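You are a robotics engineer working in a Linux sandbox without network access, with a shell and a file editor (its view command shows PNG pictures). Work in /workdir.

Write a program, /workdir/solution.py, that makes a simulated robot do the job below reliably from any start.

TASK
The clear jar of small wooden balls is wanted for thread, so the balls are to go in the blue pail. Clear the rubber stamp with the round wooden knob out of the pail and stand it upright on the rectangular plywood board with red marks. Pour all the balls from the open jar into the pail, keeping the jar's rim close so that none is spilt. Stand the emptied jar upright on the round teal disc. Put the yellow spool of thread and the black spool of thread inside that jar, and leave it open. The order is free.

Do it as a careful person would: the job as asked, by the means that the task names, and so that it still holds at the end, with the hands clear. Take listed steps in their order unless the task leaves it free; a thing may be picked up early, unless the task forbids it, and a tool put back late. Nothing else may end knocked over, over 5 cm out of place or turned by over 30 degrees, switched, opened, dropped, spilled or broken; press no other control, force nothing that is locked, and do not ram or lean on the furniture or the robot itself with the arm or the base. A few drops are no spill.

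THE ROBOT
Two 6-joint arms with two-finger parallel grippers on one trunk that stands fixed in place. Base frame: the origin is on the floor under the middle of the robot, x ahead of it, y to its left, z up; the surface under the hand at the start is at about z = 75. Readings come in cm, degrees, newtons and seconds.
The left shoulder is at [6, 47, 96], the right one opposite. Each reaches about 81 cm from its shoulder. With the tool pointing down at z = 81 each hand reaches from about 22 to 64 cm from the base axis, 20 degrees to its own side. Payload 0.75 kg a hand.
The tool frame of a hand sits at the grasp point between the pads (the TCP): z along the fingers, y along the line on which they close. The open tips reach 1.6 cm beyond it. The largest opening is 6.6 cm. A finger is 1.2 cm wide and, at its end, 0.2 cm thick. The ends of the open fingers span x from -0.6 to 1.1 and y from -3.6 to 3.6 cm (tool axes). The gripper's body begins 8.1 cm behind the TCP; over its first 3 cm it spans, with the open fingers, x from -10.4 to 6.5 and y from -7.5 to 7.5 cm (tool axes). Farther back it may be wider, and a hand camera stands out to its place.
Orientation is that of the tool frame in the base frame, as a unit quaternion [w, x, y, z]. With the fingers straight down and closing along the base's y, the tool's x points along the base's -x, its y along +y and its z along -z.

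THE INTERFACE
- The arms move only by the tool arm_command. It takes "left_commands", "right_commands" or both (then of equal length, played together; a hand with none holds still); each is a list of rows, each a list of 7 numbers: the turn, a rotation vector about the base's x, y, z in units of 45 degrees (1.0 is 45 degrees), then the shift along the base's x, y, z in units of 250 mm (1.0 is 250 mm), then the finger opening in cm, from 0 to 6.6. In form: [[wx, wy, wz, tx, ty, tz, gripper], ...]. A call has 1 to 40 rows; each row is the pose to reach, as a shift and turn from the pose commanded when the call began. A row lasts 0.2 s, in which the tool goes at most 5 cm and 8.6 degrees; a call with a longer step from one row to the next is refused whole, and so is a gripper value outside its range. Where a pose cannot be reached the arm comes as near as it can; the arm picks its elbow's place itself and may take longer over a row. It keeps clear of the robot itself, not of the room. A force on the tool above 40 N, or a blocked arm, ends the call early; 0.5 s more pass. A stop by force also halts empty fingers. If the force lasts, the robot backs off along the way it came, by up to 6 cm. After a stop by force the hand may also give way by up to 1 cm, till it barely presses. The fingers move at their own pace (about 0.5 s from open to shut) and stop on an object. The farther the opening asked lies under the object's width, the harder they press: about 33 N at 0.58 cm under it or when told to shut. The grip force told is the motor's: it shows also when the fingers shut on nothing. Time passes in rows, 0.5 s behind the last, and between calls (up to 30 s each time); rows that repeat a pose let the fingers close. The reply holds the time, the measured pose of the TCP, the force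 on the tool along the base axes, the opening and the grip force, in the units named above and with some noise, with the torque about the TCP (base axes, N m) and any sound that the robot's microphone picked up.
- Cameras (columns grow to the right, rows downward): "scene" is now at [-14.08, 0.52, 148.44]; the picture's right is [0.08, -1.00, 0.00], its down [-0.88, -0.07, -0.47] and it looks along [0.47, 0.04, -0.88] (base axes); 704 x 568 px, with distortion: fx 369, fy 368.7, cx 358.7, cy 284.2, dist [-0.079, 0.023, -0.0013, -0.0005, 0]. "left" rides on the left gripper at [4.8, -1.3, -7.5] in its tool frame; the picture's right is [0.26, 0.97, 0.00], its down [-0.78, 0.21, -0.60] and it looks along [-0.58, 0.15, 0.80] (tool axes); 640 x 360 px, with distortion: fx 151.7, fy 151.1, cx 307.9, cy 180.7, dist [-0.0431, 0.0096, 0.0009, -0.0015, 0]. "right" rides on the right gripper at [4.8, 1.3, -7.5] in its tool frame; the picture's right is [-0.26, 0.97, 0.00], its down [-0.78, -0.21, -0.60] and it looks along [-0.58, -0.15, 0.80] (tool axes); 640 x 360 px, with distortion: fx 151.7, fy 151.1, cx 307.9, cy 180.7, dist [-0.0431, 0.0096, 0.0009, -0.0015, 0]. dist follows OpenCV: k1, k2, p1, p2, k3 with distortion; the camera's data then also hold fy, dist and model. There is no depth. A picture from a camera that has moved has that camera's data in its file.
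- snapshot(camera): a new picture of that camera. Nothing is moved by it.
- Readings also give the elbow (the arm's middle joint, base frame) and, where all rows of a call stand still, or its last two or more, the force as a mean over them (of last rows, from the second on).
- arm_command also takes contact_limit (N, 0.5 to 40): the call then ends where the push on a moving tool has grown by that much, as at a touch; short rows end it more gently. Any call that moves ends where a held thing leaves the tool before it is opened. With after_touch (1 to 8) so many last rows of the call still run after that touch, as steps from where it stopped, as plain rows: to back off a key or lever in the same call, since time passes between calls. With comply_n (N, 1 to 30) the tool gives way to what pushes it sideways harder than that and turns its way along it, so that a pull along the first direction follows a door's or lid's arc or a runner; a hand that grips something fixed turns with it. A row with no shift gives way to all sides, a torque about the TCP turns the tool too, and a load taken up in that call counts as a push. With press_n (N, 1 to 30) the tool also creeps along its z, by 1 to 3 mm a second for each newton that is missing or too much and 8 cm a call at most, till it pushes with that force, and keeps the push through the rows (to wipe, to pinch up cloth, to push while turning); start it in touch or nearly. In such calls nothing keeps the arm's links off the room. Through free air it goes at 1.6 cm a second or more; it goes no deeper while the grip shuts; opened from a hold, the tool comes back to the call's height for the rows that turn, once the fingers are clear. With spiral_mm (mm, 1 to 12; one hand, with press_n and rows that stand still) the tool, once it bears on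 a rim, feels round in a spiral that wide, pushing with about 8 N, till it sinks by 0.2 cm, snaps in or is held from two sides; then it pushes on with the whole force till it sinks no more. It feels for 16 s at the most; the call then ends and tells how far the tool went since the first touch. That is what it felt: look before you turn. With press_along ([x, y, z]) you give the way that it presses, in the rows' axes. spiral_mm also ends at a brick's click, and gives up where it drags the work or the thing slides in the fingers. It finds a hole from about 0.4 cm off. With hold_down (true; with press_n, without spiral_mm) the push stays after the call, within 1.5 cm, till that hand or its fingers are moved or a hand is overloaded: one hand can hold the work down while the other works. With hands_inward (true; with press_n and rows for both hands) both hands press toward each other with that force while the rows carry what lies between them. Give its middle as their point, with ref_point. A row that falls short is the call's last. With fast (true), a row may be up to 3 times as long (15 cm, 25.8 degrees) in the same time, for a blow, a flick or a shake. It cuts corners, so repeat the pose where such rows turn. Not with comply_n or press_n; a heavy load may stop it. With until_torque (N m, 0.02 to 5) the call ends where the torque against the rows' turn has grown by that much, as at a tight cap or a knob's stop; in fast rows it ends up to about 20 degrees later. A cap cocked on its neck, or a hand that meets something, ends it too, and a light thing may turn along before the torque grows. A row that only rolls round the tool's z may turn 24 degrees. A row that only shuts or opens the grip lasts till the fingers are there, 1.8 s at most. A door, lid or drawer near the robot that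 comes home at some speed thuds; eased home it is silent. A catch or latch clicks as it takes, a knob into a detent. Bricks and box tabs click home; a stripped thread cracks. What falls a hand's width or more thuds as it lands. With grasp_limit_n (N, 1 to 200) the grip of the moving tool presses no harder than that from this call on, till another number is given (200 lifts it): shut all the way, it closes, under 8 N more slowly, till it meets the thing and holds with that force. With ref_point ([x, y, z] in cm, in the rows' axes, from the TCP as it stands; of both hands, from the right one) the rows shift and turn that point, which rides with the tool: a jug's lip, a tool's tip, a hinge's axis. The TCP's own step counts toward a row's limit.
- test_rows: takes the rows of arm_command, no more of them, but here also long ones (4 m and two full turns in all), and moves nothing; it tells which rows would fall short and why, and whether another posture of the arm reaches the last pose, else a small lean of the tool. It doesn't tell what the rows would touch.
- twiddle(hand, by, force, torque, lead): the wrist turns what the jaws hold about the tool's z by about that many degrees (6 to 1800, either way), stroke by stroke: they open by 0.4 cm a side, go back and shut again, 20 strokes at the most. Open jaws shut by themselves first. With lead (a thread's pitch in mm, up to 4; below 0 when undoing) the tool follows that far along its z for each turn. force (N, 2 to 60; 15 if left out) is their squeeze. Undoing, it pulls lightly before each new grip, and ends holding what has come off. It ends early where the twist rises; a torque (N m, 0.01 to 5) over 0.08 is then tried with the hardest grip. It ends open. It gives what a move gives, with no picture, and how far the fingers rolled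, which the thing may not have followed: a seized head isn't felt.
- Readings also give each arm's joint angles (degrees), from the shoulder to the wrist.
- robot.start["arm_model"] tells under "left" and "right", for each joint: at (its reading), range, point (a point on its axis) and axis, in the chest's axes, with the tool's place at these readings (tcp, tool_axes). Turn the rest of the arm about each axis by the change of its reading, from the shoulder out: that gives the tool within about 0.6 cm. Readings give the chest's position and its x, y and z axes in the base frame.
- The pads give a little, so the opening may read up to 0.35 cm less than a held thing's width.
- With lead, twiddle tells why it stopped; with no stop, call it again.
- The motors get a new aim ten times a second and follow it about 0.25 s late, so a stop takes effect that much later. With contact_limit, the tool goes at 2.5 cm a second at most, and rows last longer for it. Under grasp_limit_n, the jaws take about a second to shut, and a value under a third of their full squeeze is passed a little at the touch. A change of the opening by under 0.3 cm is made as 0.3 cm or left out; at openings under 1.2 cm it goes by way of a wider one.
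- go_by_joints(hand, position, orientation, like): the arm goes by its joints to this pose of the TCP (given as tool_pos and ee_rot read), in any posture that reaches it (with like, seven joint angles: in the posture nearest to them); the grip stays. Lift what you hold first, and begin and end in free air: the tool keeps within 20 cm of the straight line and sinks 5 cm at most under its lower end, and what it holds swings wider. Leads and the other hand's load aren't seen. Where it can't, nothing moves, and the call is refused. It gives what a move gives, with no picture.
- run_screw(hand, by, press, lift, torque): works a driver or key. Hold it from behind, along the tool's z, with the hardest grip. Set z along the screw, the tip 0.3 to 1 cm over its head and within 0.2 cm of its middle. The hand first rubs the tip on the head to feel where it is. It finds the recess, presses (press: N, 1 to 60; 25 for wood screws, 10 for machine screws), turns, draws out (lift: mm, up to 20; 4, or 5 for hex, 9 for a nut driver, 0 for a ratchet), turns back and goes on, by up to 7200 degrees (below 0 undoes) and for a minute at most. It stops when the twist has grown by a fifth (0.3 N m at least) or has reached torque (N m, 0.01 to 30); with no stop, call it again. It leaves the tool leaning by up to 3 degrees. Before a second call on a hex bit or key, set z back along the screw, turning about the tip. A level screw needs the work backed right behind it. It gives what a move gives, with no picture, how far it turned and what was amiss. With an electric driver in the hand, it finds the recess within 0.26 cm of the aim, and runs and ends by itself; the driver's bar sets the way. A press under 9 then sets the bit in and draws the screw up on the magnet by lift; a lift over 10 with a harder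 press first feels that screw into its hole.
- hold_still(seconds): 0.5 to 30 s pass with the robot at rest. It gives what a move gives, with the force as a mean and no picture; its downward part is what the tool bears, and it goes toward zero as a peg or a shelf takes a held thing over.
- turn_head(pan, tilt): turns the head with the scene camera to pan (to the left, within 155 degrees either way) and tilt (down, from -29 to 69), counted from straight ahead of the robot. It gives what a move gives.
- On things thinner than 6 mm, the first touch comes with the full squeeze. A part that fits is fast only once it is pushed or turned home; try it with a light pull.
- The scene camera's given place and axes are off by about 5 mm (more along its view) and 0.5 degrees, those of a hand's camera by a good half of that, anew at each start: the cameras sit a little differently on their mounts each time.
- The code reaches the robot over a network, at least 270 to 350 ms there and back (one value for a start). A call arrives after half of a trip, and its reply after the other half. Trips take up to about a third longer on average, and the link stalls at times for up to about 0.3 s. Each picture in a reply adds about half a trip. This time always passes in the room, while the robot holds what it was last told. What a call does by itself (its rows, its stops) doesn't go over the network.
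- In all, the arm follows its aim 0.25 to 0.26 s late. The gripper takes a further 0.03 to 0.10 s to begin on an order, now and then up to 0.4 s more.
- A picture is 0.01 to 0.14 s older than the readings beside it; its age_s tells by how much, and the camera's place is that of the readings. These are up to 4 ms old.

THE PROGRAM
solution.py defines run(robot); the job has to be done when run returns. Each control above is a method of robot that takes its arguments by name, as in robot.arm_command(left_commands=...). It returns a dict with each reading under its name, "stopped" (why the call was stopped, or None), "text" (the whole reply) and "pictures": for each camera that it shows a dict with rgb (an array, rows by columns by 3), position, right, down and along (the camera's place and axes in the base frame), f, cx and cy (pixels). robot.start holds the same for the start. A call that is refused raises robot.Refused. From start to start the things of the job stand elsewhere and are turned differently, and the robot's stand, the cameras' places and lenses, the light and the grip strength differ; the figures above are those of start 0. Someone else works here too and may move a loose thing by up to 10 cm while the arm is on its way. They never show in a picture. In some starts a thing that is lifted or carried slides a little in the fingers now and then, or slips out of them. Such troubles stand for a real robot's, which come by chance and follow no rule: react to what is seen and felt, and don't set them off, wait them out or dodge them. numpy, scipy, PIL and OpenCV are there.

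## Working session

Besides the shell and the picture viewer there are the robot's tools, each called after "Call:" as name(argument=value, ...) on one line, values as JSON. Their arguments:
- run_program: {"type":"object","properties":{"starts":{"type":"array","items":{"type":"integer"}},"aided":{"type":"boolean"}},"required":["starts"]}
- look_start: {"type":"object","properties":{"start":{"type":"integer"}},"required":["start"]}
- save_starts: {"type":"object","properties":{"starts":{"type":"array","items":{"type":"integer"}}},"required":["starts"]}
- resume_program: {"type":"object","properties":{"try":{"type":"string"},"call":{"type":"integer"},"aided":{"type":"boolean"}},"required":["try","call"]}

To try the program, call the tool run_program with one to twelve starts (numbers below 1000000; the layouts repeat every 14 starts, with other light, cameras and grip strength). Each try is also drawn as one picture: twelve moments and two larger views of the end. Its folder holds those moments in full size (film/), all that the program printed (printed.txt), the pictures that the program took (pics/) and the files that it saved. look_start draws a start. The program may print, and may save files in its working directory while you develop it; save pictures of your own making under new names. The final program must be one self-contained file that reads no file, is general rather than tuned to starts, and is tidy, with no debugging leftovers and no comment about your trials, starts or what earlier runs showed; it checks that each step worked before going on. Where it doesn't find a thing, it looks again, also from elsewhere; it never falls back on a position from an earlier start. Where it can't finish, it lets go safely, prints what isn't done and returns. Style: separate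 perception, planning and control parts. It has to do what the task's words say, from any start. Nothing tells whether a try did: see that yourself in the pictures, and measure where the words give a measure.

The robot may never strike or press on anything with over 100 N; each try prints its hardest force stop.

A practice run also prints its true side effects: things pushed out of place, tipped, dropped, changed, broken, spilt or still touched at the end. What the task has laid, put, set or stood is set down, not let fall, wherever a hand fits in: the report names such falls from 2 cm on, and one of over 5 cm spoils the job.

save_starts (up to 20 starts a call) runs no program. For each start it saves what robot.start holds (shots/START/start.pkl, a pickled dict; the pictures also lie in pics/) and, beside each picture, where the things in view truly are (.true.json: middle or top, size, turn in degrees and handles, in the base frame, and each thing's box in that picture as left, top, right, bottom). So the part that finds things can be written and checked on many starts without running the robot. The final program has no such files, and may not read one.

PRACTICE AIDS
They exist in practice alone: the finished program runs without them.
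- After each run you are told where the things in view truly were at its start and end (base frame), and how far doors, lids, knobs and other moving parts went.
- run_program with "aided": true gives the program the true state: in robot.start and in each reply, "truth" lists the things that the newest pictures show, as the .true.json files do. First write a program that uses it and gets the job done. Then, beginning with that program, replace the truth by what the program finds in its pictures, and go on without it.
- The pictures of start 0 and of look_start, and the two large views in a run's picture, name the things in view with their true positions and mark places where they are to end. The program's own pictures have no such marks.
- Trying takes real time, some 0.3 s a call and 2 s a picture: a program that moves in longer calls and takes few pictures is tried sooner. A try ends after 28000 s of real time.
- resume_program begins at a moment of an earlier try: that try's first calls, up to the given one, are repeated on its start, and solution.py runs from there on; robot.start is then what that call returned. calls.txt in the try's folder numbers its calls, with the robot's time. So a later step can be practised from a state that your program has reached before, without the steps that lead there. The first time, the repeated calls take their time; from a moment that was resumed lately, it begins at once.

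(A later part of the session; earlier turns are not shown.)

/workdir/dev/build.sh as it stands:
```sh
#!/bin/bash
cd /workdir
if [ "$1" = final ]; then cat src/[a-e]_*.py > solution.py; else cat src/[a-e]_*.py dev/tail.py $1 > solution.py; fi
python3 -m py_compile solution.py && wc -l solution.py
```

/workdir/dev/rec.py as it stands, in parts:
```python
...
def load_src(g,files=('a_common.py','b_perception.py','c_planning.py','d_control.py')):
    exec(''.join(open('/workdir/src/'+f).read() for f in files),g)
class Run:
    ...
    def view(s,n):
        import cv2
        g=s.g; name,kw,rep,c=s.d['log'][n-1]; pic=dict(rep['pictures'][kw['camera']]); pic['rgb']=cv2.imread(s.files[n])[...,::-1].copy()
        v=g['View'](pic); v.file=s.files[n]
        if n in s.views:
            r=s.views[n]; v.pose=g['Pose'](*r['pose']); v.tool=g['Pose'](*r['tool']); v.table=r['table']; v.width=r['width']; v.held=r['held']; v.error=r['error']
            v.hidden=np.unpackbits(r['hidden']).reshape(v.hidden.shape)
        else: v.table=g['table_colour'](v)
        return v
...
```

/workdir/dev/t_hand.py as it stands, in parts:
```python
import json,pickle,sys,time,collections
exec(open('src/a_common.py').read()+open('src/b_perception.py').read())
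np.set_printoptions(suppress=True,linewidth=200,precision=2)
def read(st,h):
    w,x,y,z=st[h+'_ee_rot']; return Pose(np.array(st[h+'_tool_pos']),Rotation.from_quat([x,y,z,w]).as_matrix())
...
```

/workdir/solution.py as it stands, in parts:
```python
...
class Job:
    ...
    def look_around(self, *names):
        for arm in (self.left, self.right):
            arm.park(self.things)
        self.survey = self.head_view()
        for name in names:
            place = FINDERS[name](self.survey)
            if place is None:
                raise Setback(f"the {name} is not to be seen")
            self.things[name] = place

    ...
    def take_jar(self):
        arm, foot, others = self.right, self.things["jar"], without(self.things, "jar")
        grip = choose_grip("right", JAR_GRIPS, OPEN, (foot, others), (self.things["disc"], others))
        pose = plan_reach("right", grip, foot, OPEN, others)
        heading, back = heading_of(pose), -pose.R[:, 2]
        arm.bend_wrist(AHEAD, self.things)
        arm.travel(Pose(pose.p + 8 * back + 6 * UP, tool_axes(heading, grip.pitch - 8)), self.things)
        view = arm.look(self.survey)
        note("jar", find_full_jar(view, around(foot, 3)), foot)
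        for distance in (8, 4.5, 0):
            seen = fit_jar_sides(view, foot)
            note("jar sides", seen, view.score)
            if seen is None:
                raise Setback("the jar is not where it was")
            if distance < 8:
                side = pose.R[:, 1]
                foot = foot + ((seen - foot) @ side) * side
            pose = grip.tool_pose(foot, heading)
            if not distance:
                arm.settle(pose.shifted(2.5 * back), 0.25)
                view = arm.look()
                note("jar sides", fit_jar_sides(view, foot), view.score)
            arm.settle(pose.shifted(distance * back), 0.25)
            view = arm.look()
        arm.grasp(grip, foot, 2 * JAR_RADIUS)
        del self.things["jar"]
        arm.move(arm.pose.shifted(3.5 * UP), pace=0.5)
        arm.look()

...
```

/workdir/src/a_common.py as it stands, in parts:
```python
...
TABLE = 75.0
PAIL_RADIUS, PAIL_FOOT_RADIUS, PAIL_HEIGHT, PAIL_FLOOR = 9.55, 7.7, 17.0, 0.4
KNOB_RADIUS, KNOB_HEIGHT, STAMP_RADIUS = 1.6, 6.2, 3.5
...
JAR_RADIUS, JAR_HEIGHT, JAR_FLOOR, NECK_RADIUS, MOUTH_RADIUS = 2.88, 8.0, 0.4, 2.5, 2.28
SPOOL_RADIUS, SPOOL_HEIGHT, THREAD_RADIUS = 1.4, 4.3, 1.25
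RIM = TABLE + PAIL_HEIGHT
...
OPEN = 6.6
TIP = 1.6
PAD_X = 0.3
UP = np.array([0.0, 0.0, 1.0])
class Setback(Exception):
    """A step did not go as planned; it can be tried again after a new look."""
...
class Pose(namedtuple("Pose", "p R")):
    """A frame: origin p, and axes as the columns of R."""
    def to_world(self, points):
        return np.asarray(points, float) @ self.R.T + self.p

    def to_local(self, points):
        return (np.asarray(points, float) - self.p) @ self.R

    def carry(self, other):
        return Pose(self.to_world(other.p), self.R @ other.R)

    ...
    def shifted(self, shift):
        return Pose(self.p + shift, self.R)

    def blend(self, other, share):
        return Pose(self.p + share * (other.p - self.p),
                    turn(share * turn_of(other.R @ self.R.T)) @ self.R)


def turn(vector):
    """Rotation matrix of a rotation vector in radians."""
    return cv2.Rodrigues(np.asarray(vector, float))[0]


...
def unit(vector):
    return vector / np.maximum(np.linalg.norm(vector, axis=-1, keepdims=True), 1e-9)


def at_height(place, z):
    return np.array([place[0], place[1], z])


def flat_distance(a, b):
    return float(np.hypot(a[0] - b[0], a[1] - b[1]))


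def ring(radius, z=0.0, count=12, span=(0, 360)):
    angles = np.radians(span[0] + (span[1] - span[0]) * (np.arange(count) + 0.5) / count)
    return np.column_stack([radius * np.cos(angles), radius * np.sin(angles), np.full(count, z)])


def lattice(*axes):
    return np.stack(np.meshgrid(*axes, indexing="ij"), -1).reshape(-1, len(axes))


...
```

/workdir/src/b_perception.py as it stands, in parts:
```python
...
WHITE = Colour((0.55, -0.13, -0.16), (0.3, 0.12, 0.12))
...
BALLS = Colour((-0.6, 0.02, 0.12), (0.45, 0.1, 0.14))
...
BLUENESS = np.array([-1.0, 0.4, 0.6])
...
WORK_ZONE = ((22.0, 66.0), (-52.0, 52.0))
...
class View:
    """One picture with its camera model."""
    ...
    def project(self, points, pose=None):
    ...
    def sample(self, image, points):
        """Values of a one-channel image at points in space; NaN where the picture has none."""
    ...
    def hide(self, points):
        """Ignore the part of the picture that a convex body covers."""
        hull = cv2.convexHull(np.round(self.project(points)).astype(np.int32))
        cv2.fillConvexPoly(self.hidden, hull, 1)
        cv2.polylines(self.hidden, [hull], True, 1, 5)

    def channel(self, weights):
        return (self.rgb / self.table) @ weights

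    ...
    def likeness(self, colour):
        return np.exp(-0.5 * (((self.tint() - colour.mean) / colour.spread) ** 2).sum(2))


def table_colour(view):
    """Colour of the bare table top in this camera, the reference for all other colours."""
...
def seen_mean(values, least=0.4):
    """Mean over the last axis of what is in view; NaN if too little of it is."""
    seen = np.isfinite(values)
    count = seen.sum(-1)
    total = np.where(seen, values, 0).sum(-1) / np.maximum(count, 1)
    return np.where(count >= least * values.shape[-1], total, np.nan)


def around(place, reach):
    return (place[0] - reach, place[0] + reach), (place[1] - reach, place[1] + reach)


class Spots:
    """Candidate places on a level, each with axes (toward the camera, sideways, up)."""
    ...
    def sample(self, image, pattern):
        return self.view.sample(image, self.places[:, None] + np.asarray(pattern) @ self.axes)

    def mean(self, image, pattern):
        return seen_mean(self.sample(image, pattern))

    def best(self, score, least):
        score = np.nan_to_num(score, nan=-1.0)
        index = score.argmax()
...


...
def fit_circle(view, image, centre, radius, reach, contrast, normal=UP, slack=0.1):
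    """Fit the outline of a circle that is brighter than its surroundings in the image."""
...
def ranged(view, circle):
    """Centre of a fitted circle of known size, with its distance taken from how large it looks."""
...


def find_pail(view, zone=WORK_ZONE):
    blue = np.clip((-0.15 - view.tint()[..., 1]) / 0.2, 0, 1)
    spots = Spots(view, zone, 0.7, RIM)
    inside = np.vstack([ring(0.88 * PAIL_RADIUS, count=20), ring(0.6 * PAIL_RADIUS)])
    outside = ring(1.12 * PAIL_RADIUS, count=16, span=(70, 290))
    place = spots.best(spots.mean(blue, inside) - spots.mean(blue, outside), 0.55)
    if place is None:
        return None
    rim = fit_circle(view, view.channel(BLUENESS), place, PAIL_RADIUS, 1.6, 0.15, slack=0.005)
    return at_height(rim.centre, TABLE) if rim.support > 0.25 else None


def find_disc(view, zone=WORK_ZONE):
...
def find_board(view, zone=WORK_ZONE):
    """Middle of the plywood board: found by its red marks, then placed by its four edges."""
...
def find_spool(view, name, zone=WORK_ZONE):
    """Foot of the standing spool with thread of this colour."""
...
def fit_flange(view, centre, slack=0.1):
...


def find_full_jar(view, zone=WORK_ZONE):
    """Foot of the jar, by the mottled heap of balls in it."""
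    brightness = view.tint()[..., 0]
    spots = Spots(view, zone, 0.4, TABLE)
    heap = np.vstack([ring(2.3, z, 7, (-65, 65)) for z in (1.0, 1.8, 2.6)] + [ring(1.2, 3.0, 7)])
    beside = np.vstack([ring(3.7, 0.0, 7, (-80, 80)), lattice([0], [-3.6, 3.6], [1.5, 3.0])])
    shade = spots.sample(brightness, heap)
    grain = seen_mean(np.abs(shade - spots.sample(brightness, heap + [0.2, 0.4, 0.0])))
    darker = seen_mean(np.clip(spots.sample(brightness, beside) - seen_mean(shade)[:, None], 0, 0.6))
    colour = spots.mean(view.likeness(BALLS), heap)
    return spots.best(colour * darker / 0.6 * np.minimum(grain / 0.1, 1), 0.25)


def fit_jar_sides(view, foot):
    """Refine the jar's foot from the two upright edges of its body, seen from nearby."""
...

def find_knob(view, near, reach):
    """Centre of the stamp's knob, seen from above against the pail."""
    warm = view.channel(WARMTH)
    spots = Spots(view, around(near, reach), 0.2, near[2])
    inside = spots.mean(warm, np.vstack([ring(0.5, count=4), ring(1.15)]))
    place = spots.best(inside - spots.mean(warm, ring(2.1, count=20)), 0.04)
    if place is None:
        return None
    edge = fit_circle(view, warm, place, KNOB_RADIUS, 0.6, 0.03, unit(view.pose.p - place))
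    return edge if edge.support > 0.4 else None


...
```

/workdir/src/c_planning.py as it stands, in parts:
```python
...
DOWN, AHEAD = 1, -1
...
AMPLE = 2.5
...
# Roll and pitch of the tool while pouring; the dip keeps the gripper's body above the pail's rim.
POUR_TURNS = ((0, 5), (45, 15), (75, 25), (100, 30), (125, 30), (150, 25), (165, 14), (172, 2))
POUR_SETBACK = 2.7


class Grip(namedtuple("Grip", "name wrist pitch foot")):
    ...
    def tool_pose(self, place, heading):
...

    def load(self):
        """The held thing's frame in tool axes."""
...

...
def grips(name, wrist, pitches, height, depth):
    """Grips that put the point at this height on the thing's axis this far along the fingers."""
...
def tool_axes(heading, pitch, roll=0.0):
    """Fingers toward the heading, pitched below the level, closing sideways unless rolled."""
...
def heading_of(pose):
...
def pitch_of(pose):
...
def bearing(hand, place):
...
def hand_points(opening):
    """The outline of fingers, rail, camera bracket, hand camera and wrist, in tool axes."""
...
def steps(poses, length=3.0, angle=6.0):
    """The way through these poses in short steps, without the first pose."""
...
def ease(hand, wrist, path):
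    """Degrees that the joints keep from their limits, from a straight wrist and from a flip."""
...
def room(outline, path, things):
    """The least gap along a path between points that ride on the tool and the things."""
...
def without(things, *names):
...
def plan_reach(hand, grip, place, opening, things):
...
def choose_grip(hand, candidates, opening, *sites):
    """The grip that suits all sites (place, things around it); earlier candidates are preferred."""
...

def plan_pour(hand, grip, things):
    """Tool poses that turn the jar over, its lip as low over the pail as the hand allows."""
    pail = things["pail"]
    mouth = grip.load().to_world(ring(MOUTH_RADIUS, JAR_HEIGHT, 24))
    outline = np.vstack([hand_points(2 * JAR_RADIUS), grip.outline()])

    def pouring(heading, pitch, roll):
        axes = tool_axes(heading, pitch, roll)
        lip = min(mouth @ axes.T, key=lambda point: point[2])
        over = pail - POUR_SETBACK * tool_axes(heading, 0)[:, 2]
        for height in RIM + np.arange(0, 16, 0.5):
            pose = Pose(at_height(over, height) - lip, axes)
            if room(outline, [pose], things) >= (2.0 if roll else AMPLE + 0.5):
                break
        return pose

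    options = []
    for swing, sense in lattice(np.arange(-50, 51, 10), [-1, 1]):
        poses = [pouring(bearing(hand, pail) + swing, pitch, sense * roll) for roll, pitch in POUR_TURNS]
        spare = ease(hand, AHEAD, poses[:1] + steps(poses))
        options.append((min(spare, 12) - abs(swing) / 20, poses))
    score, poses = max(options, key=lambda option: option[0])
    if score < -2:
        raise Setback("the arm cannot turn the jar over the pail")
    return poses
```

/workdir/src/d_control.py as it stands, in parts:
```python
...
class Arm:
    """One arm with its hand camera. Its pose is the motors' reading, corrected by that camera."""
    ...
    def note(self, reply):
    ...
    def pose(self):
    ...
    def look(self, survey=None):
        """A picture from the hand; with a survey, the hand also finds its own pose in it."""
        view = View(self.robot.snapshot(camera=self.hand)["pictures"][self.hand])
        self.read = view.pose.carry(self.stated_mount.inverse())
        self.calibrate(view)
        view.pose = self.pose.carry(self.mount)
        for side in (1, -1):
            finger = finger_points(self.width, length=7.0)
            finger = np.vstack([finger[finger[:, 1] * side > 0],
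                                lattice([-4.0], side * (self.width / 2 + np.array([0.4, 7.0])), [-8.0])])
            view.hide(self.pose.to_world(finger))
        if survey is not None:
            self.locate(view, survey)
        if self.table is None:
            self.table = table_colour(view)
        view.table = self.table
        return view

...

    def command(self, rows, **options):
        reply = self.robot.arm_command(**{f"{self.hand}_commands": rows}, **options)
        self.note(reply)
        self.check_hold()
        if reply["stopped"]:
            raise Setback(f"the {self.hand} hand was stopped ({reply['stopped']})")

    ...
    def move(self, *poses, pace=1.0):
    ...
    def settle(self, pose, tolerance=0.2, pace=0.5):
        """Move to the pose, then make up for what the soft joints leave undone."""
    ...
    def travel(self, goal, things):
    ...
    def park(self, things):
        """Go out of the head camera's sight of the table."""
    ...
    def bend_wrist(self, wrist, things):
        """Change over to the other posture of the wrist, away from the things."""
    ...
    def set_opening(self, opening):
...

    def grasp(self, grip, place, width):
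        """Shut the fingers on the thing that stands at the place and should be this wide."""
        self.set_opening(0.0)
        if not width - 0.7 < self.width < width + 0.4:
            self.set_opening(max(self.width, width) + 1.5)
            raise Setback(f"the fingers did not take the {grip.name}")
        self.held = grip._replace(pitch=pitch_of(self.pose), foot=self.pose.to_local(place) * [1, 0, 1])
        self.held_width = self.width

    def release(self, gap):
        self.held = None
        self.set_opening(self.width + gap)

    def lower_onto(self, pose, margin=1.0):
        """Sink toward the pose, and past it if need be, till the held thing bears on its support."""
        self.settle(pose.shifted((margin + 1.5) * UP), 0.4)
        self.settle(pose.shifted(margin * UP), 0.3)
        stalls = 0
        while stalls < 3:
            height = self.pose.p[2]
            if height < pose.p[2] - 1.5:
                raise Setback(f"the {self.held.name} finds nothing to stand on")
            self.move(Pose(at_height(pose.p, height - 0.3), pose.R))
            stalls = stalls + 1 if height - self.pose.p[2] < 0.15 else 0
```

View /tmp/m.png

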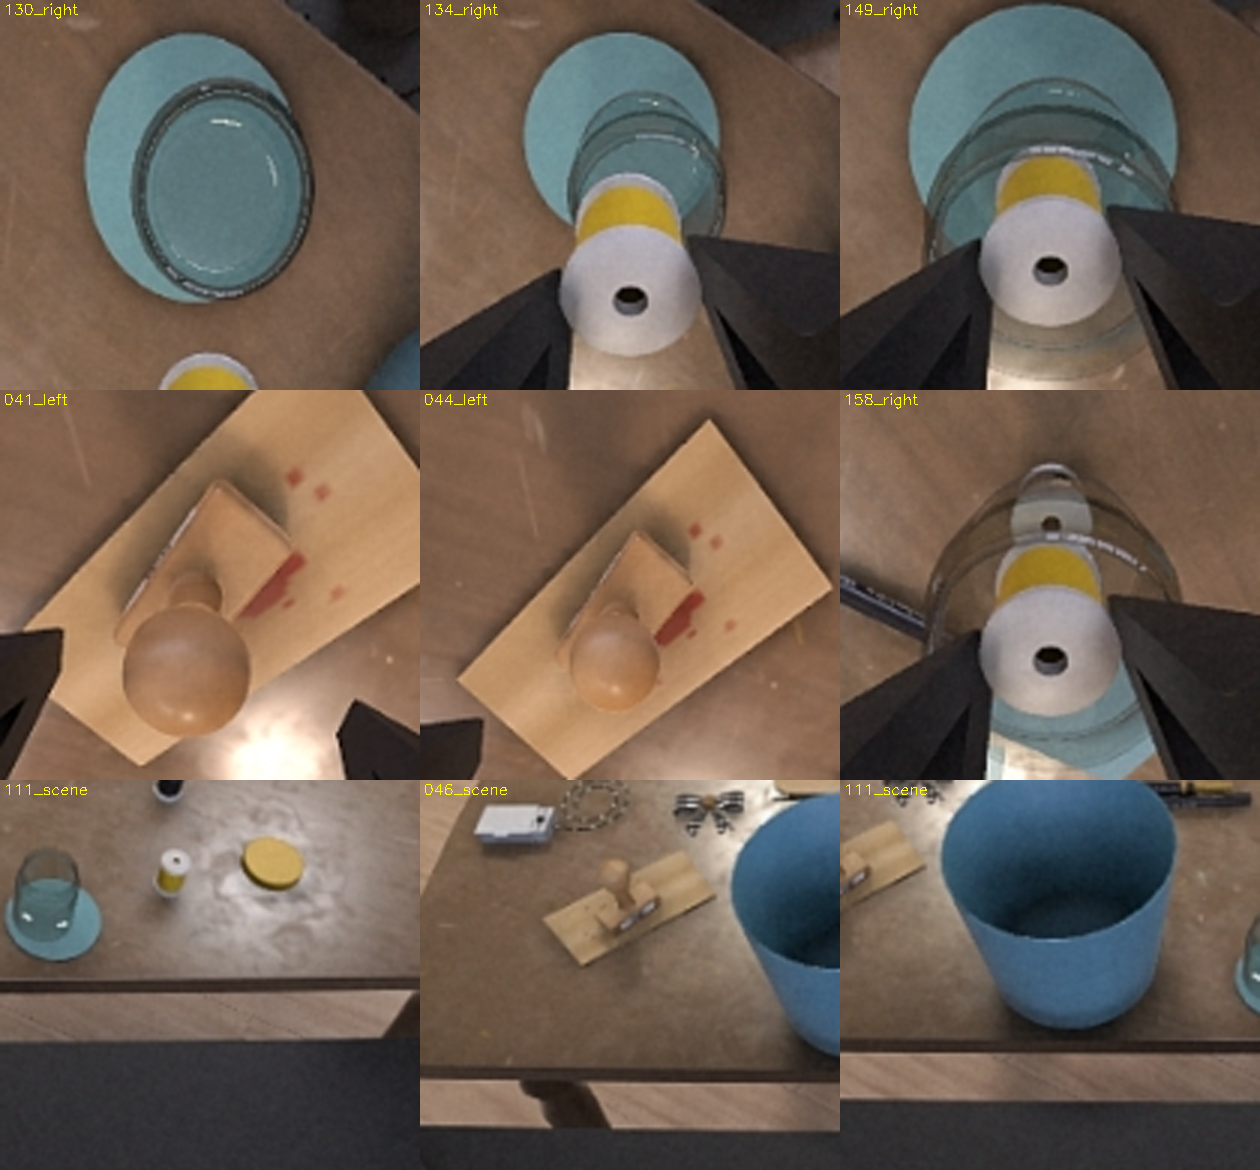

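```bash
cd /workdir && python3 - <<'EOF'
s=open('src/b_perception.py').read()
s=s.replace('''    rim = fit_circle(view, view.channel(BLUENESS), place, PAIL_RADIUS, 1.6, 0.15, slack=0.005)
    return at_height(rim.centre, TABLE) if rim.support > 0.25 else None
''','''    rim = fit_rim(view, place, slack=0.005)
    return at_height(rim.centre, TABLE) if rim.support > 0.25 else None


def fit_rim(view, near, slack=0.1):
    return fit_circle(view, view.channel(BLUENESS), at_height(near, RIM), PAIL_RADIUS, 1.6, 0.15, slack=slack)
''')
s=s.replace('''def find_full_jar(''','''def find_flange(view, near, reach):
    """The white top of a standing spool, seen from above."""
    white = view.likeness(WHITE)
    spots = Spots(view, around(near, reach), 0.15, near[2])
    dull = spots.mean(white, ring(0.1, count=3)) + spots.mean(white, ring(1.8, count=16))
    place = spots.best(spots.mean(white, ring(0.9)) - dull / 2, 0.25)
    if place is None:
        return None
    flange = fit_flange(view, place)
    return flange if flange.support > 0.55 else None


def find_full_jar(''')
s=s.replace('''def find_knob(''','''def find_open_jar(view, foot, reach):
    """Foot of the standing jar, by the dark ring that its wall makes when seen from straight above."""
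    brightness = view.tint()[..., 0]
    spots = Spots(view, around(foot, reach), 0.15, foot[2] + 7.0)
    inside, wall, outside = (spots.sample(brightness, ring(r, count=32)) for r in (1.9, 2.5, 3.0))
    place = spots.best(seen_mean(np.clip(np.minimum(inside, outside) - wall, -0.1, 0.25)), 0.08)
    if place is None:
        return None
    edge = fit_circle(view, -brightness, place, 2.7, 0.35, 0.06, slack=0.02)
    view.edge = edge
    return at_height(edge.centre if edge.support > 0.5 else place, foot[2])


def ball_area(view, jar):
    """Area in square cm that balls cover at the shoulder of the upturned jar, seen against the pail."""
    pixels = view.project(jar.to_world(np.vstack([ring(2.5, z) for z in (4.0, 6.0)])))
    region = cv2.fillConvexPoly(np.zeros_like(view.hidden), cv2.convexHull(pixels.astype(np.int32)), 1)
    wooden = (view.likeness(BALLS) > 0.3).astype(np.uint8) * region * (1 - view.hidden)
    solid = cv2.morphologyEx(wooden, cv2.MORPH_OPEN, np.ones((5, 5)))
    view.debug = region + solid
    return solid.sum() * (np.linalg.norm(jar.to_world(5 * UP) - view.pose.p) / view.matrix[0, 0]) ** 2


def fit_knob(view, centre):
    """Outline of the knob where it is expected, against any background."""
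    tint = view.tint() * [1, 3, 3]
    own = [np.nanmedian(view.sample(tint[..., k], centre + ring(1.1))) for k in range(3)]
    alike = -np.linalg.norm(tint - own, axis=2)
    return fit_circle(view, alike, centre, KNOB_RADIUS, 0.6, 0.05, unit(view.pose.p - centre), 0.03)


def find_knob(''')
open('src/b_perception.py','w').write(s)
EOF
cat > /tmp/t1.py <<'EOF'
import sys; sys.path.insert(0,'/workdir/dev')
from rec import *; load_src(globals()); np.set_printoptions(suppress=True,precision=2,linewidth=200)
r=Run('runs/007_start2',globals())
for n in (111,114,119,134):
    v=r.view(n); v.edge=None; print(n,find_open_jar(v,np.array([34.3,-11,75.5]),3),v.score,v.edge)
for n in (97,103,106):
    v=r.view(n); print(n,find_flange(v,np.array([37.3,-22,79.3]),3),v.score, find_flange(v,np.array([44,-23,79.3]),3),v.score)
for n in (31,34,36):
    v=r.view(n); 
    for d in ([0,0,0],[0.3,0.3,0],[3,0,0],[0,3,0],[0,-3,0],[-3,0,0]):
        c=fit_knob(v,np.array([46,33.8,81.8])+d); print(n,d,c)
g=grips('jar',AHEAD,(30,),4.5,-0.2)[0]; ims=[]
for n in (62,65,68,71):
    v=r.view(n); print(n,ball_area(v,v.tool.carry(g.load()))); ims.append((v.rgb[:,200:420,::-1]+v.debug[:,200:420,None]**2*np.array([0,25,0])).clip(0,255))
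cv2.imwrite('/tmp/m.png',cv2.resize(np.hstack(ims),None,fx=1.5,fy=1.5))
v=r.view(92); print(fit_jar_sides(v,np.array([34.3,-11,75.5])),v.score)
for n in (56,60,63): v=r.view(n); print(n,find_pail(v),v.score)
v=r.view(78); print(find_disc(v),v.score)
v=r.view(20); print(find_board(v),v.score)
v=r.view(4); print([f(v) for f in (find_pail,find_disc,find_board,find_full_jar)])
v=r.view(6); print(fit_rim(v,np.array([36.9,8.7,75])))
EOF
python3 /tmp/t1.py
```

```text
111 [34.43 -9.83 75.5 ] 0.21874621510505676 Circle(centre=array([34.43, -9.83, 82.5 ]), scale=np.float64(1.010716952843247), support=np.float64(0.9722222222222222))
114 [ 34.1  -10.04  75.5 ] 0.12594466550009592 Circle(centre=array([ 34.1 , -10.04,  82.5 ]), scale=np.float64(1.0041810010797882), support=np.float64(0.5694444444444444))
119 [ 34.04 -10.44  75.5 ] 0.13642254742709073 Circle(centre=array([ 34.04, -10.44,  82.5 ]), scale=np.float64(0.9888902100349067), support=np.float64(0.5277777777777778))
134 None 0.03716787323355675 None
97 Circle(centre=array([ 38.27, -22.63,  79.3 ]), scale=np.float64(0.9943864916418986), support=np.float64(0.9722222222222222)) 0.8739306293427944 None 0.09425671503598254
103 Circle(centre=array([ 38.23, -22.61,  79.3 ]), scale=np.float64(0.9964050700877468), support=np.float64(1.0)) 0.869625767848144 None 0.1703282594680786
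106 Circle(centre=array([ 38.2 , -22.62,  79.3 ]), scale=np.float64(0.992997010520815), support=np.float64(0.9861111111111112)) 0.8303833533641106 None 0.23786590993404388
31 [0, 0, 0] Circle(centre=array([45.81, 34.  , 81.61]), scale=np.float64(0.990456671022672), support=np.float64(0.2222222222222222))
31 [0.3, 0.3, 0] Circle(centre=array([45.99, 34.41, 81.48]), scale=np.float64(0.9679979557275759), support=np.float64(0.20833333333333334))
31 [3, 0, 0] Circle(centre=array([48.89, 33.3 , 81.69]), scale=np.float64(0.9341137722198637), support=np.float64(0.2361111111111111))
31 [0, 3, 0] Circle(centre=array([46.2 , 36.87, 82.01]), scale=np.float64(0.9967764901731714), support=np.float64(0.1388888888888889))
31 [0, -3, 0] Circle(centre=array([46. , 30.8, 81.8]), scale=np.float64(1.0), support=np.float64(0.0))
31 [-3, 0, 0] Circle(centre=array([42.81, 34.17, 81.67]), scale=np.float64(1.0359228552385353), support=np.float64(0.4305555555555556))
34 [0, 0, 0] Circle(centre=array([45.66, 33.77, 81.56]), scale=np.float64(1.0259900076916058), support=np.float64(0.5833333333333334))
34 [0.3, 0.3, 0] Circle(centre=array([45.74, 34.03, 81.39]), scale=np.float64(0.9838331065251369), support=np.float64(0.5416666666666666))
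34 [3, 0, 0] Circle(centre=array([49.04, 33.48, 81.87]), scale=np.float64(0.9356190594638621), support=np.float64(0.3055555555555556))
34 [0, 3, 0] Circle(centre=array([45.65, 36.91, 81.58]), scale=np.float64(1.0256836433096834), support=np.float64(0.4166666666666667))
34 [0, -3, 0] Circle(centre=array([45.66, 30.55, 81.67]), scale=np.float64(0.9995806395357598), support=np.float64(0.125))
34 [-3, 0, 0] Circle(centre=array([42.74, 34.11, 81.67]), scale=np.float64(1.019342225435859), support=np.float64(0.2916666666666667))
36 [0, 0, 0] Circle(centre=array([45.58, 33.77, 81.62]), scale=np.float64(1.0351989068488596), support=np.float64(0.5694444444444444))
36 [0.3, 0.3, 0] Circle(centre=array([46.41, 34.02, 81.85]), scale=np.float64(1.0241357338362638), support=np.float64(0.3888888888888889))
36 [3, 0, 0] Circle(centre=array([48.82, 33.97, 81.68]), scale=np.float64(1.0113337437882552), support=np.float64(0.25))
36 [0, 3, 0] Circle(centre=array([46.13, 36.74, 81.84]), scale=np.float64(1.0374431994180284), support=np.float64(0.20833333333333334))
36 [0, -3, 0] Circle(centre=array([45.97, 30.5 , 81.86]), scale=np.float64(1.048809885937363), support=np.float64(0.4444444444444444))
36 [-3, 0, 0] Circle(centre=array([43.06, 34.23, 81.79]), scale=np.float64(1.0215368107428906), support=np.float64(0.3888888888888889))
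62 1.9002299520414319
65 1.9146038548556625
68 1.0349210026246802
71 0.0
[ 34.79 -10.33  75.5 ] 0.025732907
56 None 0.722358537837863
60 [ 51.6  -41.58  75.  ] 0.5916588380932808
63 [ 51.71 -41.58  75.  ] 0.5635378472507
[ 34.24 -10.85  75.5 ] 0.6452629312872886
[45.7 33.9 75.6] 0.559085169915761
[array([36.91,  8.72, 75.  ]), array([ 34.26, -10.86,  75.5 ]), array([45.75, 33.9 , 75.6 ]), array([ 48.4, -32.8,  75. ])]
Circle(centre=array([36.72,  9.01, 92.  ]), scale=np.float64(1.0528637503983913), support=np.float64(0.375))<string>:425: RuntimeWarning: All-NaN slice encountered
[ WARN:0@1.154] global loadsave.cpp:1063 imwrite_ Unsupported depth image for selected encoder is fallbacked to CV_8U.
```

View /tmp/m.png

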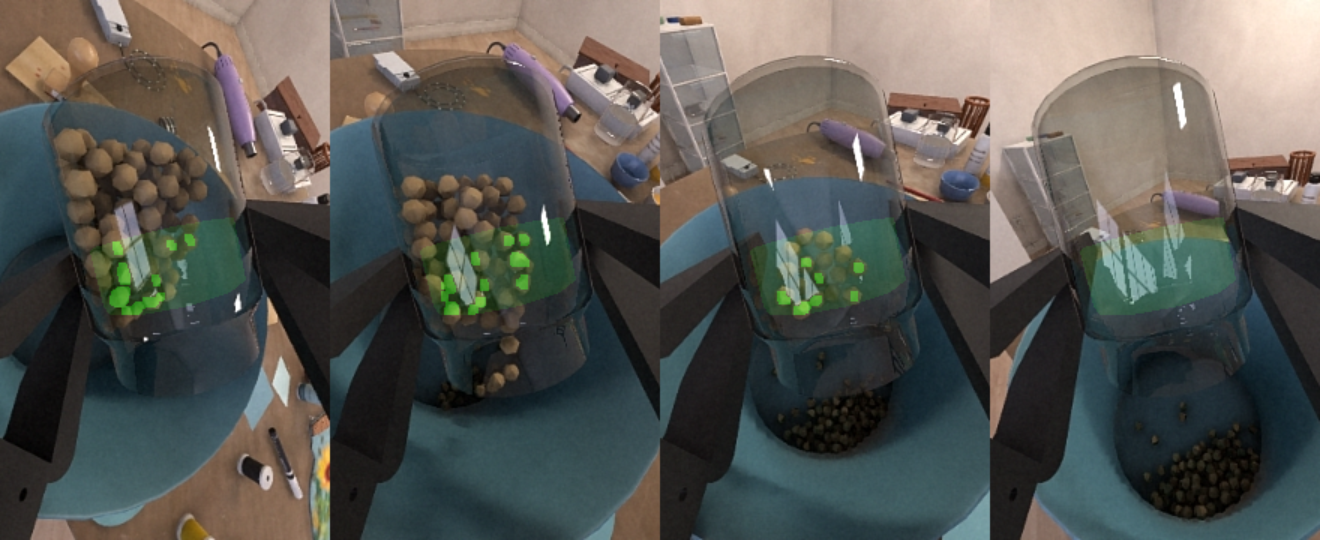

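```bash
cd /workdir && python3 - <<'EOF'
s=open('src/b_perception.py').read()
s=s.replace('''    outside = ring(1.12 * PAIL_RADIUS, count=16, span=(70, 290))
''','''    overhead = flat_distance(view.pose.p, spots.places.mean(0)) < 25
    outside = ring(1.12 * PAIL_RADIUS, count=24, span=(0, 360) if overhead else (70, 290))
''')
s=s.replace('''spots.best(spots.mean(blue, inside) - spots.mean(blue, outside), 0.55)''','''spots.best(spots.mean(blue, inside) - spots.mean(blue, outside), 0.6)''')
old=s[s.index('def ball_area('):s.index('def fit_knob(')]
new='''def ball_area(view, jar):
    """Area in square cm that balls cover at the shoulder of the upturned jar, seen against the pail."""
    pixels = view.project(jar.to_world(np.vstack([ring(2.3, z) for z in (4.4, 6.6)])))
    region = cv2.fillConvexPoly(np.zeros_like(view.hidden), cv2.convexHull(pixels.astype(np.int32)), 1)
    tint = cv2.GaussianBlur(view.tint(), (0, 0), 1.0)
    wooden = (tint[..., 0] > -0.9) & (tint[..., 1] > -0.15) & (tint[..., 2] > -0.12)
    solid = cv2.morphologyEx(wooden * region * (1 - view.hidden), cv2.MORPH_OPEN, np.ones((4, 4)))
    view.debug = region + solid
    return solid.sum() * (np.linalg.norm(jar.to_world(5 * UP) - view.pose.p) / view.matrix[0, 0]) ** 2


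'''
s=s.replace(old,new)
open('src/b_perception.py','w').write(s)

s=open('src/c_planning.py').read()
s=s.replace('''POUR_TURNS = ((0, 5), (45, 15), (75, 25), (100, 30), (125, 30), (150, 25), (165, 14), (172, 2))
POUR_SETBACK = 2.7
''','''POUR_TURNS = ((0, 5), (45, 15), (75, 25), (100, 30), (125, 30), (150, 25), (165, 14), (172, 2), (176, -10))
''')
old=s[s.index('def plan_pour('):]
new='''def facing(point, heading, pitch, distance):
    """The tool pose that points at a point from a distance."""
    axes = tool_axes(heading, pitch)
    return Pose(point - distance * axes[:, 2], axes)


def plan_pour(hand, grip, pail):
    """Tool poses that turn the jar over, its lip as near the pail's middle and rim as the hand allows."""
    mouth = grip.load().to_world(ring(MOUTH_RADIUS, JAR_HEIGHT, 24))
    outline = np.vstack([hand_points(2 * JAR_RADIUS), grip.outline()])
    lips = sorted(lattice(np.arange(-4.0, -1.9, 0.5), [0], RIM + np.arange(0, 18, 0.5)),
                  key=lambda lip: lip[2] - 1.5 * lip[0])

    def pouring(pitch, roll):
        axes = tool_axes(0, pitch, roll)
        lowest = min(mouth @ axes.T, key=lambda point: point[2])
        for lip in lips:
            pose = Pose(lip - lowest, axes)
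            if room(outline, [pose], {"pail": TABLE * UP}) >= (2.0 if roll else AMPLE + 0.5):
                break
        return pose

    options = []
    for sense in (1, -1):
        local = [pouring(pitch, sense * roll) for roll, pitch in POUR_TURNS]
        for swing in range(-50, 51, 10):
            frame = Pose(at_height(pail, 0), turn(np.radians(bearing(hand, pail) + swing) * UP))
            poses = [frame.carry(pose) for pose in local]
            options.append((min(ease(hand, AHEAD, poses[:1] + steps(poses)), 12) - abs(swing) / 20, poses))
    score, poses = max(options, key=lambda option: option[0])
    if score < -2:
        raise Setback("the arm cannot turn the jar over the pail")
    return poses
'''
s=s.replace(old,new)
open('src/c_planning.py','w').write(s)

s=open('src/d_control.py').read()
old=s[s.index('    def grasp('):]
new='''    def grasp(self, grip, place, width):
        """Shut the fingers on the thing that stands at the place and should be this wide."""
        before = self.opening
        self.set_opening(0.0)
        if not width - 0.8 < self.width < width + 0.4:
            self.set_opening(before)
            raise Setback(f"the fingers did not take the {grip.name}")
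        self.held = grip._replace(pitch=pitch_of(self.pose), foot=self.pose.to_local(place) * [1, 0, 1])
        self.held_width = self.width

    def release(self, opening):
        self.held = None
        self.set_opening(opening)

    def sink(self, pose, start):
        """Go down from this far above the pose in small steps; True if something holds the hand up."""
        self.settle(pose.shifted((start + 1.5) * UP), 0.5)
        self.settle(pose.shifted(start * UP), 0.25)
        stalls = 0
        while stalls < 2 and self.pose.p[2] > pose.p[2] + 0.1:
            height = self.pose.p[2]
            step = min(0.35, height - pose.p[2])
            self.move(Pose(at_height(pose.p, height - step), pose.R))
            stalls = stalls + 1 if height - self.pose.p[2] < 0.45 * step else 0
        return stalls == 2

    def set_down(self, pose, opening):
        """Lower the held thing till it bears on its support, and let go."""
        if not self.sink(pose.shifted(-1.5 * UP), 2.7):
            raise Setback(f"the {self.held.name} finds nothing to stand on")
        if self.pose.p[2] > pose.p[2] + 1.0:
            raise Setback(f"the {self.held.name} meets something on its way down")
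        self.release(opening)

    def withdraw(self):
        """Take the fingers off the thing between them, or lift what they hold."""
        along = self.wrist == AHEAD and not self.held
        self.move(self.pose.shifted(-6 * self.pose.R[:, 2] if along else 5 * UP), pace=0.5)
'''
s=s.replace(old,new)
s=s.replace('''    def command(self''','''    def level(self, view, circle, height):
        """Correct the hand's height by a circle of known size and height, and give its centre."""
        centre = ranged(view, circle)
        self.error[5] += np.clip(height - centre[2], -1.2, 1.2)
        view.pose = self.pose.carry(self.mount)
        return at_height(centre, height)

    def command(self''')
s=s.replace('''        if survey is not None:
            self.locate''','''        if self.held:
            view.hide(self.pose.to_world(self.held.outline())) if False else None
        if survey is not None:
            self.locate''') if False else s
open('src/d_control.py','w').write(s)
EOF
cat > src/e_job.py <<'EOF'

# ======================================================================================
# The job
# ======================================================================================

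FINDERS = {"pail": find_pail, "board": find_board, "disc": find_disc, "jar": find_full_jar,
           "yellow": lambda view, zone=WORK_ZONE: find_spool(view, "yellow", zone),
           "black": lambda view, zone=WORK_ZONE: find_spool(view, "black", zone)}
SPOOLS = ("yellow", "black")

STAMP_GRIPS = grips("stamp", DOWN, (81, 76, 70, 62), KNOB_HEIGHT, 0.9)
JAR_GRIPS = grips("jar", AHEAD, (30, 35, 40), 4.7, -0.5)
SPOOL_PITCHES, SPOOL_OVERLAP = (90, 82, 74, 66, 58), 0.65
STAMP_OPENING, SPOOL_OPENING = 5.4, 4.8

# How deep the fingertips go into the jar's mouth; deeper, they could not open.
MOUTH_DEPTH = 0.25
ATTEMPTS = 5


class Job:
    def __init__(self, robot):
        self.robot = robot
        self.left, self.right = Arm(robot, "left"), Arm(robot, "right")
        self.things, self.survey, self.fresh = {}, None, False
        self.lifted, self.poured = set(), False
        robot.turn_head(pan=0, tilt=50)

    # Looking.

    def head_view(self):
        view = View(self.robot.snapshot(camera="scene")["pictures"]["scene"])
        view.table = table_colour(view) if self.survey is None else self.survey.table
        return view

    def look_around(self, *needed):
        """Survey the table with both hands out of the way; what is needed is sought further."""
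        for arm in (self.left, self.right):
            arm.park(self.things)
        self.survey = self.head_view()
        for name, find in FINDERS.items():
            if name not in self.lifted:
                place = find(self.survey)
                if place is None and name in needed:
                    place = self.search(name)
                if place is not None:
                    self.things[name] = place
        note("things", self.things)

    def search(self, name):
        """Look for a thing with a hand camera, from several places above the table."""
        arm = self.right if self.left.held or not self.right.held else self.left
        arm.bend_wrist(DOWN, self.things)
        for y in (-32, -14, 4, 22):
            spot = np.array([42.0, y if arm is self.right else -y, TABLE])
            arm.travel(facing(spot, bearing(arm.hand, spot), 62, 32), self.things)
            place = FINDERS[name](arm.look(self.survey))
            if place is not None:
                break
        arm.park(self.things)
        if place is None:
            raise Setback(f"the {name} is not to be seen")
        return place

    def check_unmoved(self, name):
        place = FINDERS[name](self.head_view())
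        note("unmoved", place, self.things[name])
        if place is None or flat_distance(place, self.things[name]) > 1.2:
            raise Setback(f"the {name} is no longer where it was")

    # The stamp.

    def clear_stamp(self):
        self.look_around("pail", "board")
        if not self.left.held:
            self.take_stamp()
        self.stand_stamp()

    def take_stamp(self):
        arm, pail = self.left, self.things["pail"]
        knob = pail + (PAIL_FLOOR + KNOB_HEIGHT) * UP
        arm.opening = OPEN
        arm.travel(facing(knob, bearing("left", pail), 68, 21), self.things)
        view = arm.look(self.survey)
        pail = find_pail(view, around(pail, 4))
        if pail is None:
            raise Setback("the pail is no longer where it was")
        rim = fit_rim(view, pail)
        note("rim", pail, rim, ranged(view, rim))
        if rim.support > 0.35:
            pail = at_height(arm.level(view, rim, RIM), TABLE)
        things = {**self.things, "pail": pail}
        foot = self.stamp_foot(view, pail + PAIL_FLOOR * UP, 5.5)
        grip = choose_grip("left", STAMP_GRIPS, STAMP_OPENING, (foot, things))
        heading = heading_of(plan_reach("left", grip, foot, STAMP_OPENING, things))
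        note("grip", grip.pitch, heading - bearing("left", foot), foot - pail)
        arm.opening = STAMP_OPENING
        for height in (9.0, 3.2):
            arm.settle(grip.tool_pose(foot + height * UP, heading), 0.5)
            foot = self.stamp_foot(arm.look(), foot, 1.5)
        arm.settle(grip.tool_pose(foot, heading))
        arm.look()
        arm.grasp(grip, foot, 2 * KNOB_RADIUS)
        arm.withdraw()

    @staticmethod
    def stamp_foot(view, near, reach):
        knob = find_knob(view, near + KNOB_HEIGHT * UP, reach)
        note("knob", knob, view.score)
        if knob is None:
            raise Setback("the stamp is not where it was")
        sight = knob.centre - view.pose.p
        return at_height(view.pose.p + sight * (near[2] + KNOB_HEIGHT - view.pose.p[2]) / sight[2], near[2])

    def stand_stamp(self):
        arm = self.left
        pose = plan_reach("left", arm.held, self.things["board"], OPEN, self.things)
        ahead = tool_axes(heading_of(pose), 0)[:, 2]
        arm.travel(pose.shifted(11 * UP + 3 * ahead), self.things)
        view = arm.look(self.survey)
        board = find_board(view, around(self.things["board"], 3))
        note("board", board, view.score, self.things["board"])
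        if board is None:
            self.check_unmoved("board")
            board = self.things["board"]
        arm.set_down(arm.held.tool_pose(board, heading_of(pose)), OPEN)
        self.things["stamp"] = board
        arm.withdraw()
        arm.look()
        note("stamp at", board)

    # The jar.

    def empty_jar(self):
        self.look_around("pail", "disc", "jar")
        if not self.right.held:
            self.take_jar()
        if not self.poured:
            self.pour()
        self.stand_jar()

    def take_jar(self):
        arm, foot, others = self.right, self.things["jar"], without(self.things, "jar")
        grip = choose_grip("right", JAR_GRIPS, OPEN, (foot, others), (self.things["disc"], others))
        pose = plan_reach("right", grip, foot, OPEN, others)
        heading, back = heading_of(pose), -pose.R[:, 2]
        arm.opening = OPEN
        arm.bend_wrist(AHEAD, self.things)
        arm.travel(pose.shifted(10 * back + 3 * UP), self.things)
        view = arm.look(self.survey)
        seen = find_full_jar(view, around(foot, 3))
        note("jar", seen, view.score, foot, fit_jar_sides(view, foot), view.score)
        if seen is None:
            raise Setback("the jar is no longer where it was")
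        for distance in (7.0, 3.8):
            arm.settle(grip.tool_pose(foot, heading).shifted(distance * back), 0.3)
            view = arm.look()
            foot = fit_jar_sides(view, foot)
            note("jar sides", foot, view.score)
            if foot is None:
                raise Setback("the jar is no longer where it was")
        pose = grip.tool_pose(foot, heading)
        arm.settle(pose.shifted(2.6 * back), 0.15)
        arm.settle(pose)
        arm.look()
        arm.grasp(grip, foot, 2 * JAR_RADIUS)
        self.lifted.add("jar")
        del self.things["jar"]
        arm.withdraw()

    def pour(self):
        arm = self.right
        poses = plan_pour("right", arm.held, self.things["pail"])
        arm.travel(poses[0], self.things)
        arm.move(*poses[1:3])
        view = arm.look()
        view.hide(arm.pose.to_world(arm.held.outline()))
        pail = find_pail(view, around(self.things["pail"], 4))
        note("pail", pail, view.score, self.things["pail"])
        if pail is None or flat_distance(pail, self.things["pail"]) > 2.5:
            arm.move(*poses[1::-1])
            raise Setback("the pail is no longer where it was")
        poses = [pose.shifted(pail - self.things["pail"]) for pose in poses]
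        arm.move(*poses[2:5])
        for _ in range(3):
            arm.move(*poses[5:], pace=0.5)
            arm.move(*[poses[-1].blend(poses[-2], share) for share in (0.5, 0.0) * 3])
            arm.look()
            arm.move(poses[-2], poses[-3])
            left = ball_area(arm.look(), arm.pose.carry(arm.held.load()))
            note("balls", left)
            self.poured = left < 0.12
            if self.poured:
                break
        arm.move(*poses[-4::-1])

    def stand_jar(self):
        arm = self.right
        pose = plan_reach("right", arm.held, self.things["disc"], OPEN, self.things)
        arm.travel(pose.shifted(6 * UP), self.things)
        arm.look(self.survey)
        self.check_unmoved("disc")
        arm.set_down(pose, OPEN)
        self.things["jar"] = self.things["disc"]
        arm.withdraw()
        arm.look()

    # The spools.

    def stow(self, name):
        self.look_around(name)
        self.right.bend_wrist(DOWN, self.things)
        if not self.right.held:
            self.take_spool(name)
        self.put_in_jar()

    def take_spool(self, name):
        arm, foot, others = self.right, self.things[name], without(self.things, name)
        candidates = grips(name, DOWN, SPOOL_PITCHES, SPOOL_HEIGHT, TIP - SPOOL_OVERLAP)
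        grip = choose_grip("right", candidates, SPOOL_OPENING, (foot, others),
                           (self.things["jar"] + 4 * UP, without(others, "jar")))
        pose = plan_reach("right", grip, foot, SPOOL_OPENING, others)
        arm.opening = SPOOL_OPENING
        arm.travel(pose.shifted(8 * UP), self.things)
        foot = self.spool_foot(arm.look(self.survey), foot, 2.5)
        arm.settle(grip.tool_pose(foot + 2.3 * UP, heading_of(pose)), 0.4)
        foot = self.spool_foot(arm.look(), foot, 1.0)
        arm.settle(grip.tool_pose(foot, heading_of(pose)), 0.12)
        arm.grasp(grip, foot, 2 * SPOOL_RADIUS)
        self.lifted.add(name)
        del self.things[name]
        arm.withdraw()

    def spool_foot(self, view, near, reach):
        flange = find_flange(view, near + SPOOL_HEIGHT * UP, reach)
        note("flange", flange, view.score)
        if flange is None:
            raise Setback("the spool is no longer where it was")
        return self.right.level(view, flange, near[2] + SPOOL_HEIGHT) - SPOOL_HEIGHT * UP

    def look_into_jar(self, heading):
        """Find the jar with the hand camera straight above it."""
        arm, jar = self.right, self.things["jar"]
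        for reach in (3.0, 1.5):
            axes = tool_axes(heading, 88)
            arm.travel(Pose(jar + 23 * UP - axes @ arm.mount.p, axes), self.things)
            view = arm.look(self.survey)
            seen = find_open_jar(view, jar, reach)
            note("mouth", seen, view.score, getattr(view, "edge", None), jar)
            if seen is None:
                raise Setback("the jar is no longer where it was")
            jar = seen
            if flat_distance(jar, view.pose.p) < 1.5:
                break
        self.things["jar"] = jar
        return view

    def put_in_jar(self):
        arm = self.right
        others = without(self.things, "jar")
        heading = heading_of(plan_reach("right", arm.held, self.things["jar"] + 4 * UP, 3.5, others))
        view = self.look_into_jar(heading)
        top = arm.pose.carry(arm.held.load()).to_world(SPOOL_HEIGHT * UP)
        flange = fit_flange(view, top)
        note("in hand", flange, arm.pose.to_local(top), arm.pose.to_local(ranged(view, flange)))
        jar = self.things["jar"]
        pose = arm.held.tool_pose(jar, heading)
        tips = pose.to_world([PAD_X, 0, TIP])[2]
        pose = pose.shifted((jar[2] + JAR_HEIGHT - MOUTH_DEPTH - tips) * UP)
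        arm.settle(pose.shifted(6.5 * UP), 0.5)
        arm.settle(pose.shifted(4.6 * UP), 0.2)
        arm.look()
        stalled = arm.sink(pose, 1.2)
        note("stalled", stalled, arm.pose.p - pose.p)
        arm.look()
        arm.release(arm.width + 0.5)
        arm.look()
        arm.withdraw()
        arm.opening = OPEN
        self.look_into_jar(heading)

    # Carrying on after a setback.

    def attempt(self, task, *arguments):
        for _ in range(ATTEMPTS):
            try:
                task(*arguments)
                return True
            except (Setback, self.robot.Refused) as setback:
                print(f"Setback: {setback}.")
                self.retreat()
        return False

    def retreat(self):
        for arm in (self.left, self.right):
            if arm.pose.p[2] < RIM + 8:
                try:
                    arm.withdraw()
                except Setback as setback:
                    print(f"Setback: {setback}.")


def run(robot):
    job = Job(robot)
    if job.attempt(job.clear_stamp) and job.attempt(job.empty_jar):
        for name in SPOOLS:
            job.attempt(job.stow, name)
    job.look_around()
EOF
cat >> dev/tail.py <<'EOF'
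ATTEMPTS = 3
EOF
cat > /tmp/t1.py <<'EOF'
import sys; sys.path.insert(0,'/workdir/dev')
from rec import *; load_src(globals()); np.set_printoptions(suppress=True,precision=2,linewidth=200)
r=Run('runs/007_start2',globals())
g=grips('jar',AHEAD,(30,),4.5,-0.0)[0]; ims=[]
for n in (59,62,65,68,71):
    v=r.view(n); print(n,ball_area(v,v.tool.carry(g.load()))); 
    v.hide(v.tool.to_world(g.outline())); print('   ',find_pail(v,around([36.9,8.7],4)),v.score,fit_rim(v,np.array([36.9,8.7,0])))
for gp in (30,35,40):
  g=grips('jar',AHEAD,(gp,),4.7,-0.5)[0]; pail=np.array([40,8,75.]); import time; t=time.time()
  P=plan_pour('right',g,pail); out=np.vstack([hand_points(5.8),g.outline()]); mouth=g.load().to_world(ring(MOUTH_RADIUS,8,24))
  print(time.time()-t,' pour swing %.0f ease %.0f room %.1f'%(heading_of(P[0])-bearing('right',pail),ease('right',AHEAD,steps(P)),room(out,steps(P),{'pail':pail})),'lip',np.array([p.to_world(mouth)[:,2].min()-RIM for p in P]),'off',np.array([flat_distance(min(p.to_world(mouth),key=lambda q:q[2]),pail) for p in P]),'tilt',np.degrees([np.arccos((p.R@g.load().R)[2,2]) for p in P]).round(0))
EOF
python3 /tmp/t1.py; dev/build.sh
```

```text
59 0.685357247190712
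    None -1.0 Circle(centre=array([38.45,  9.95, 92.  ]), scale=np.float64(1.144697564546793), support=np.float64(0.2638888888888889))
62 3.471678632057756
    None -1.0 Circle(centre=array([38.2 , 10.02, 92.  ]), scale=np.float64(1.1382736884241489), support=np.float64(0.2916666666666667))
65 4.411426123838902
    None -1.0 Circle(centre=array([37.92,  9.95, 92.  ]), scale=np.float64(1.1437050167324987), support=np.float64(0.2222222222222222))
68 2.642665717333613
    None -1.0 Circle(centre=array([37.39,  9.62, 92.  ]), scale=np.float64(1.0446559423246458), support=np.float64(0.1111111111111111))
71 0.1915408900445655
    None -1.0 Circle(centre=array([36.9,  8.7, 92. ]), scale=np.float64(1.0), support=np.float64(0.0))
0.09213948249816895  pour swing -20 ease 13 room 1.8 lip [10.5  7.   5.   2.5  1.5  0.5  1.   1.   2. ] off [2.  2.  2.  2.  2.  2.  2.  3.5 4. ] tilt [ 25.  44.  66.  83. 100. 118. 134. 147. 160.]
0.09118223190307617  pour swing -20 ease 13 room 1.7 lip [10.   7.   5.   3.   1.5  1.   2.   2.5  2.5] off [2.  2.  2.  2.  2.  2.  2.  2.5 4. ] tilt [ 30.  45.  64.  81.  97. 114. 129. 142. 155.]
0.09240460395812988  pour swing -20 ease 13 room 2.0 lip [9.5 7.  5.5 3.5 2.  1.  1.5 2.5 3. ] off [2.  2.  2.  2.  2.  2.  2.5 3.  4. ] tilt [ 35.  46.  63.  78.  93. 109. 124. 137. 150.]
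1305 solution.py
```

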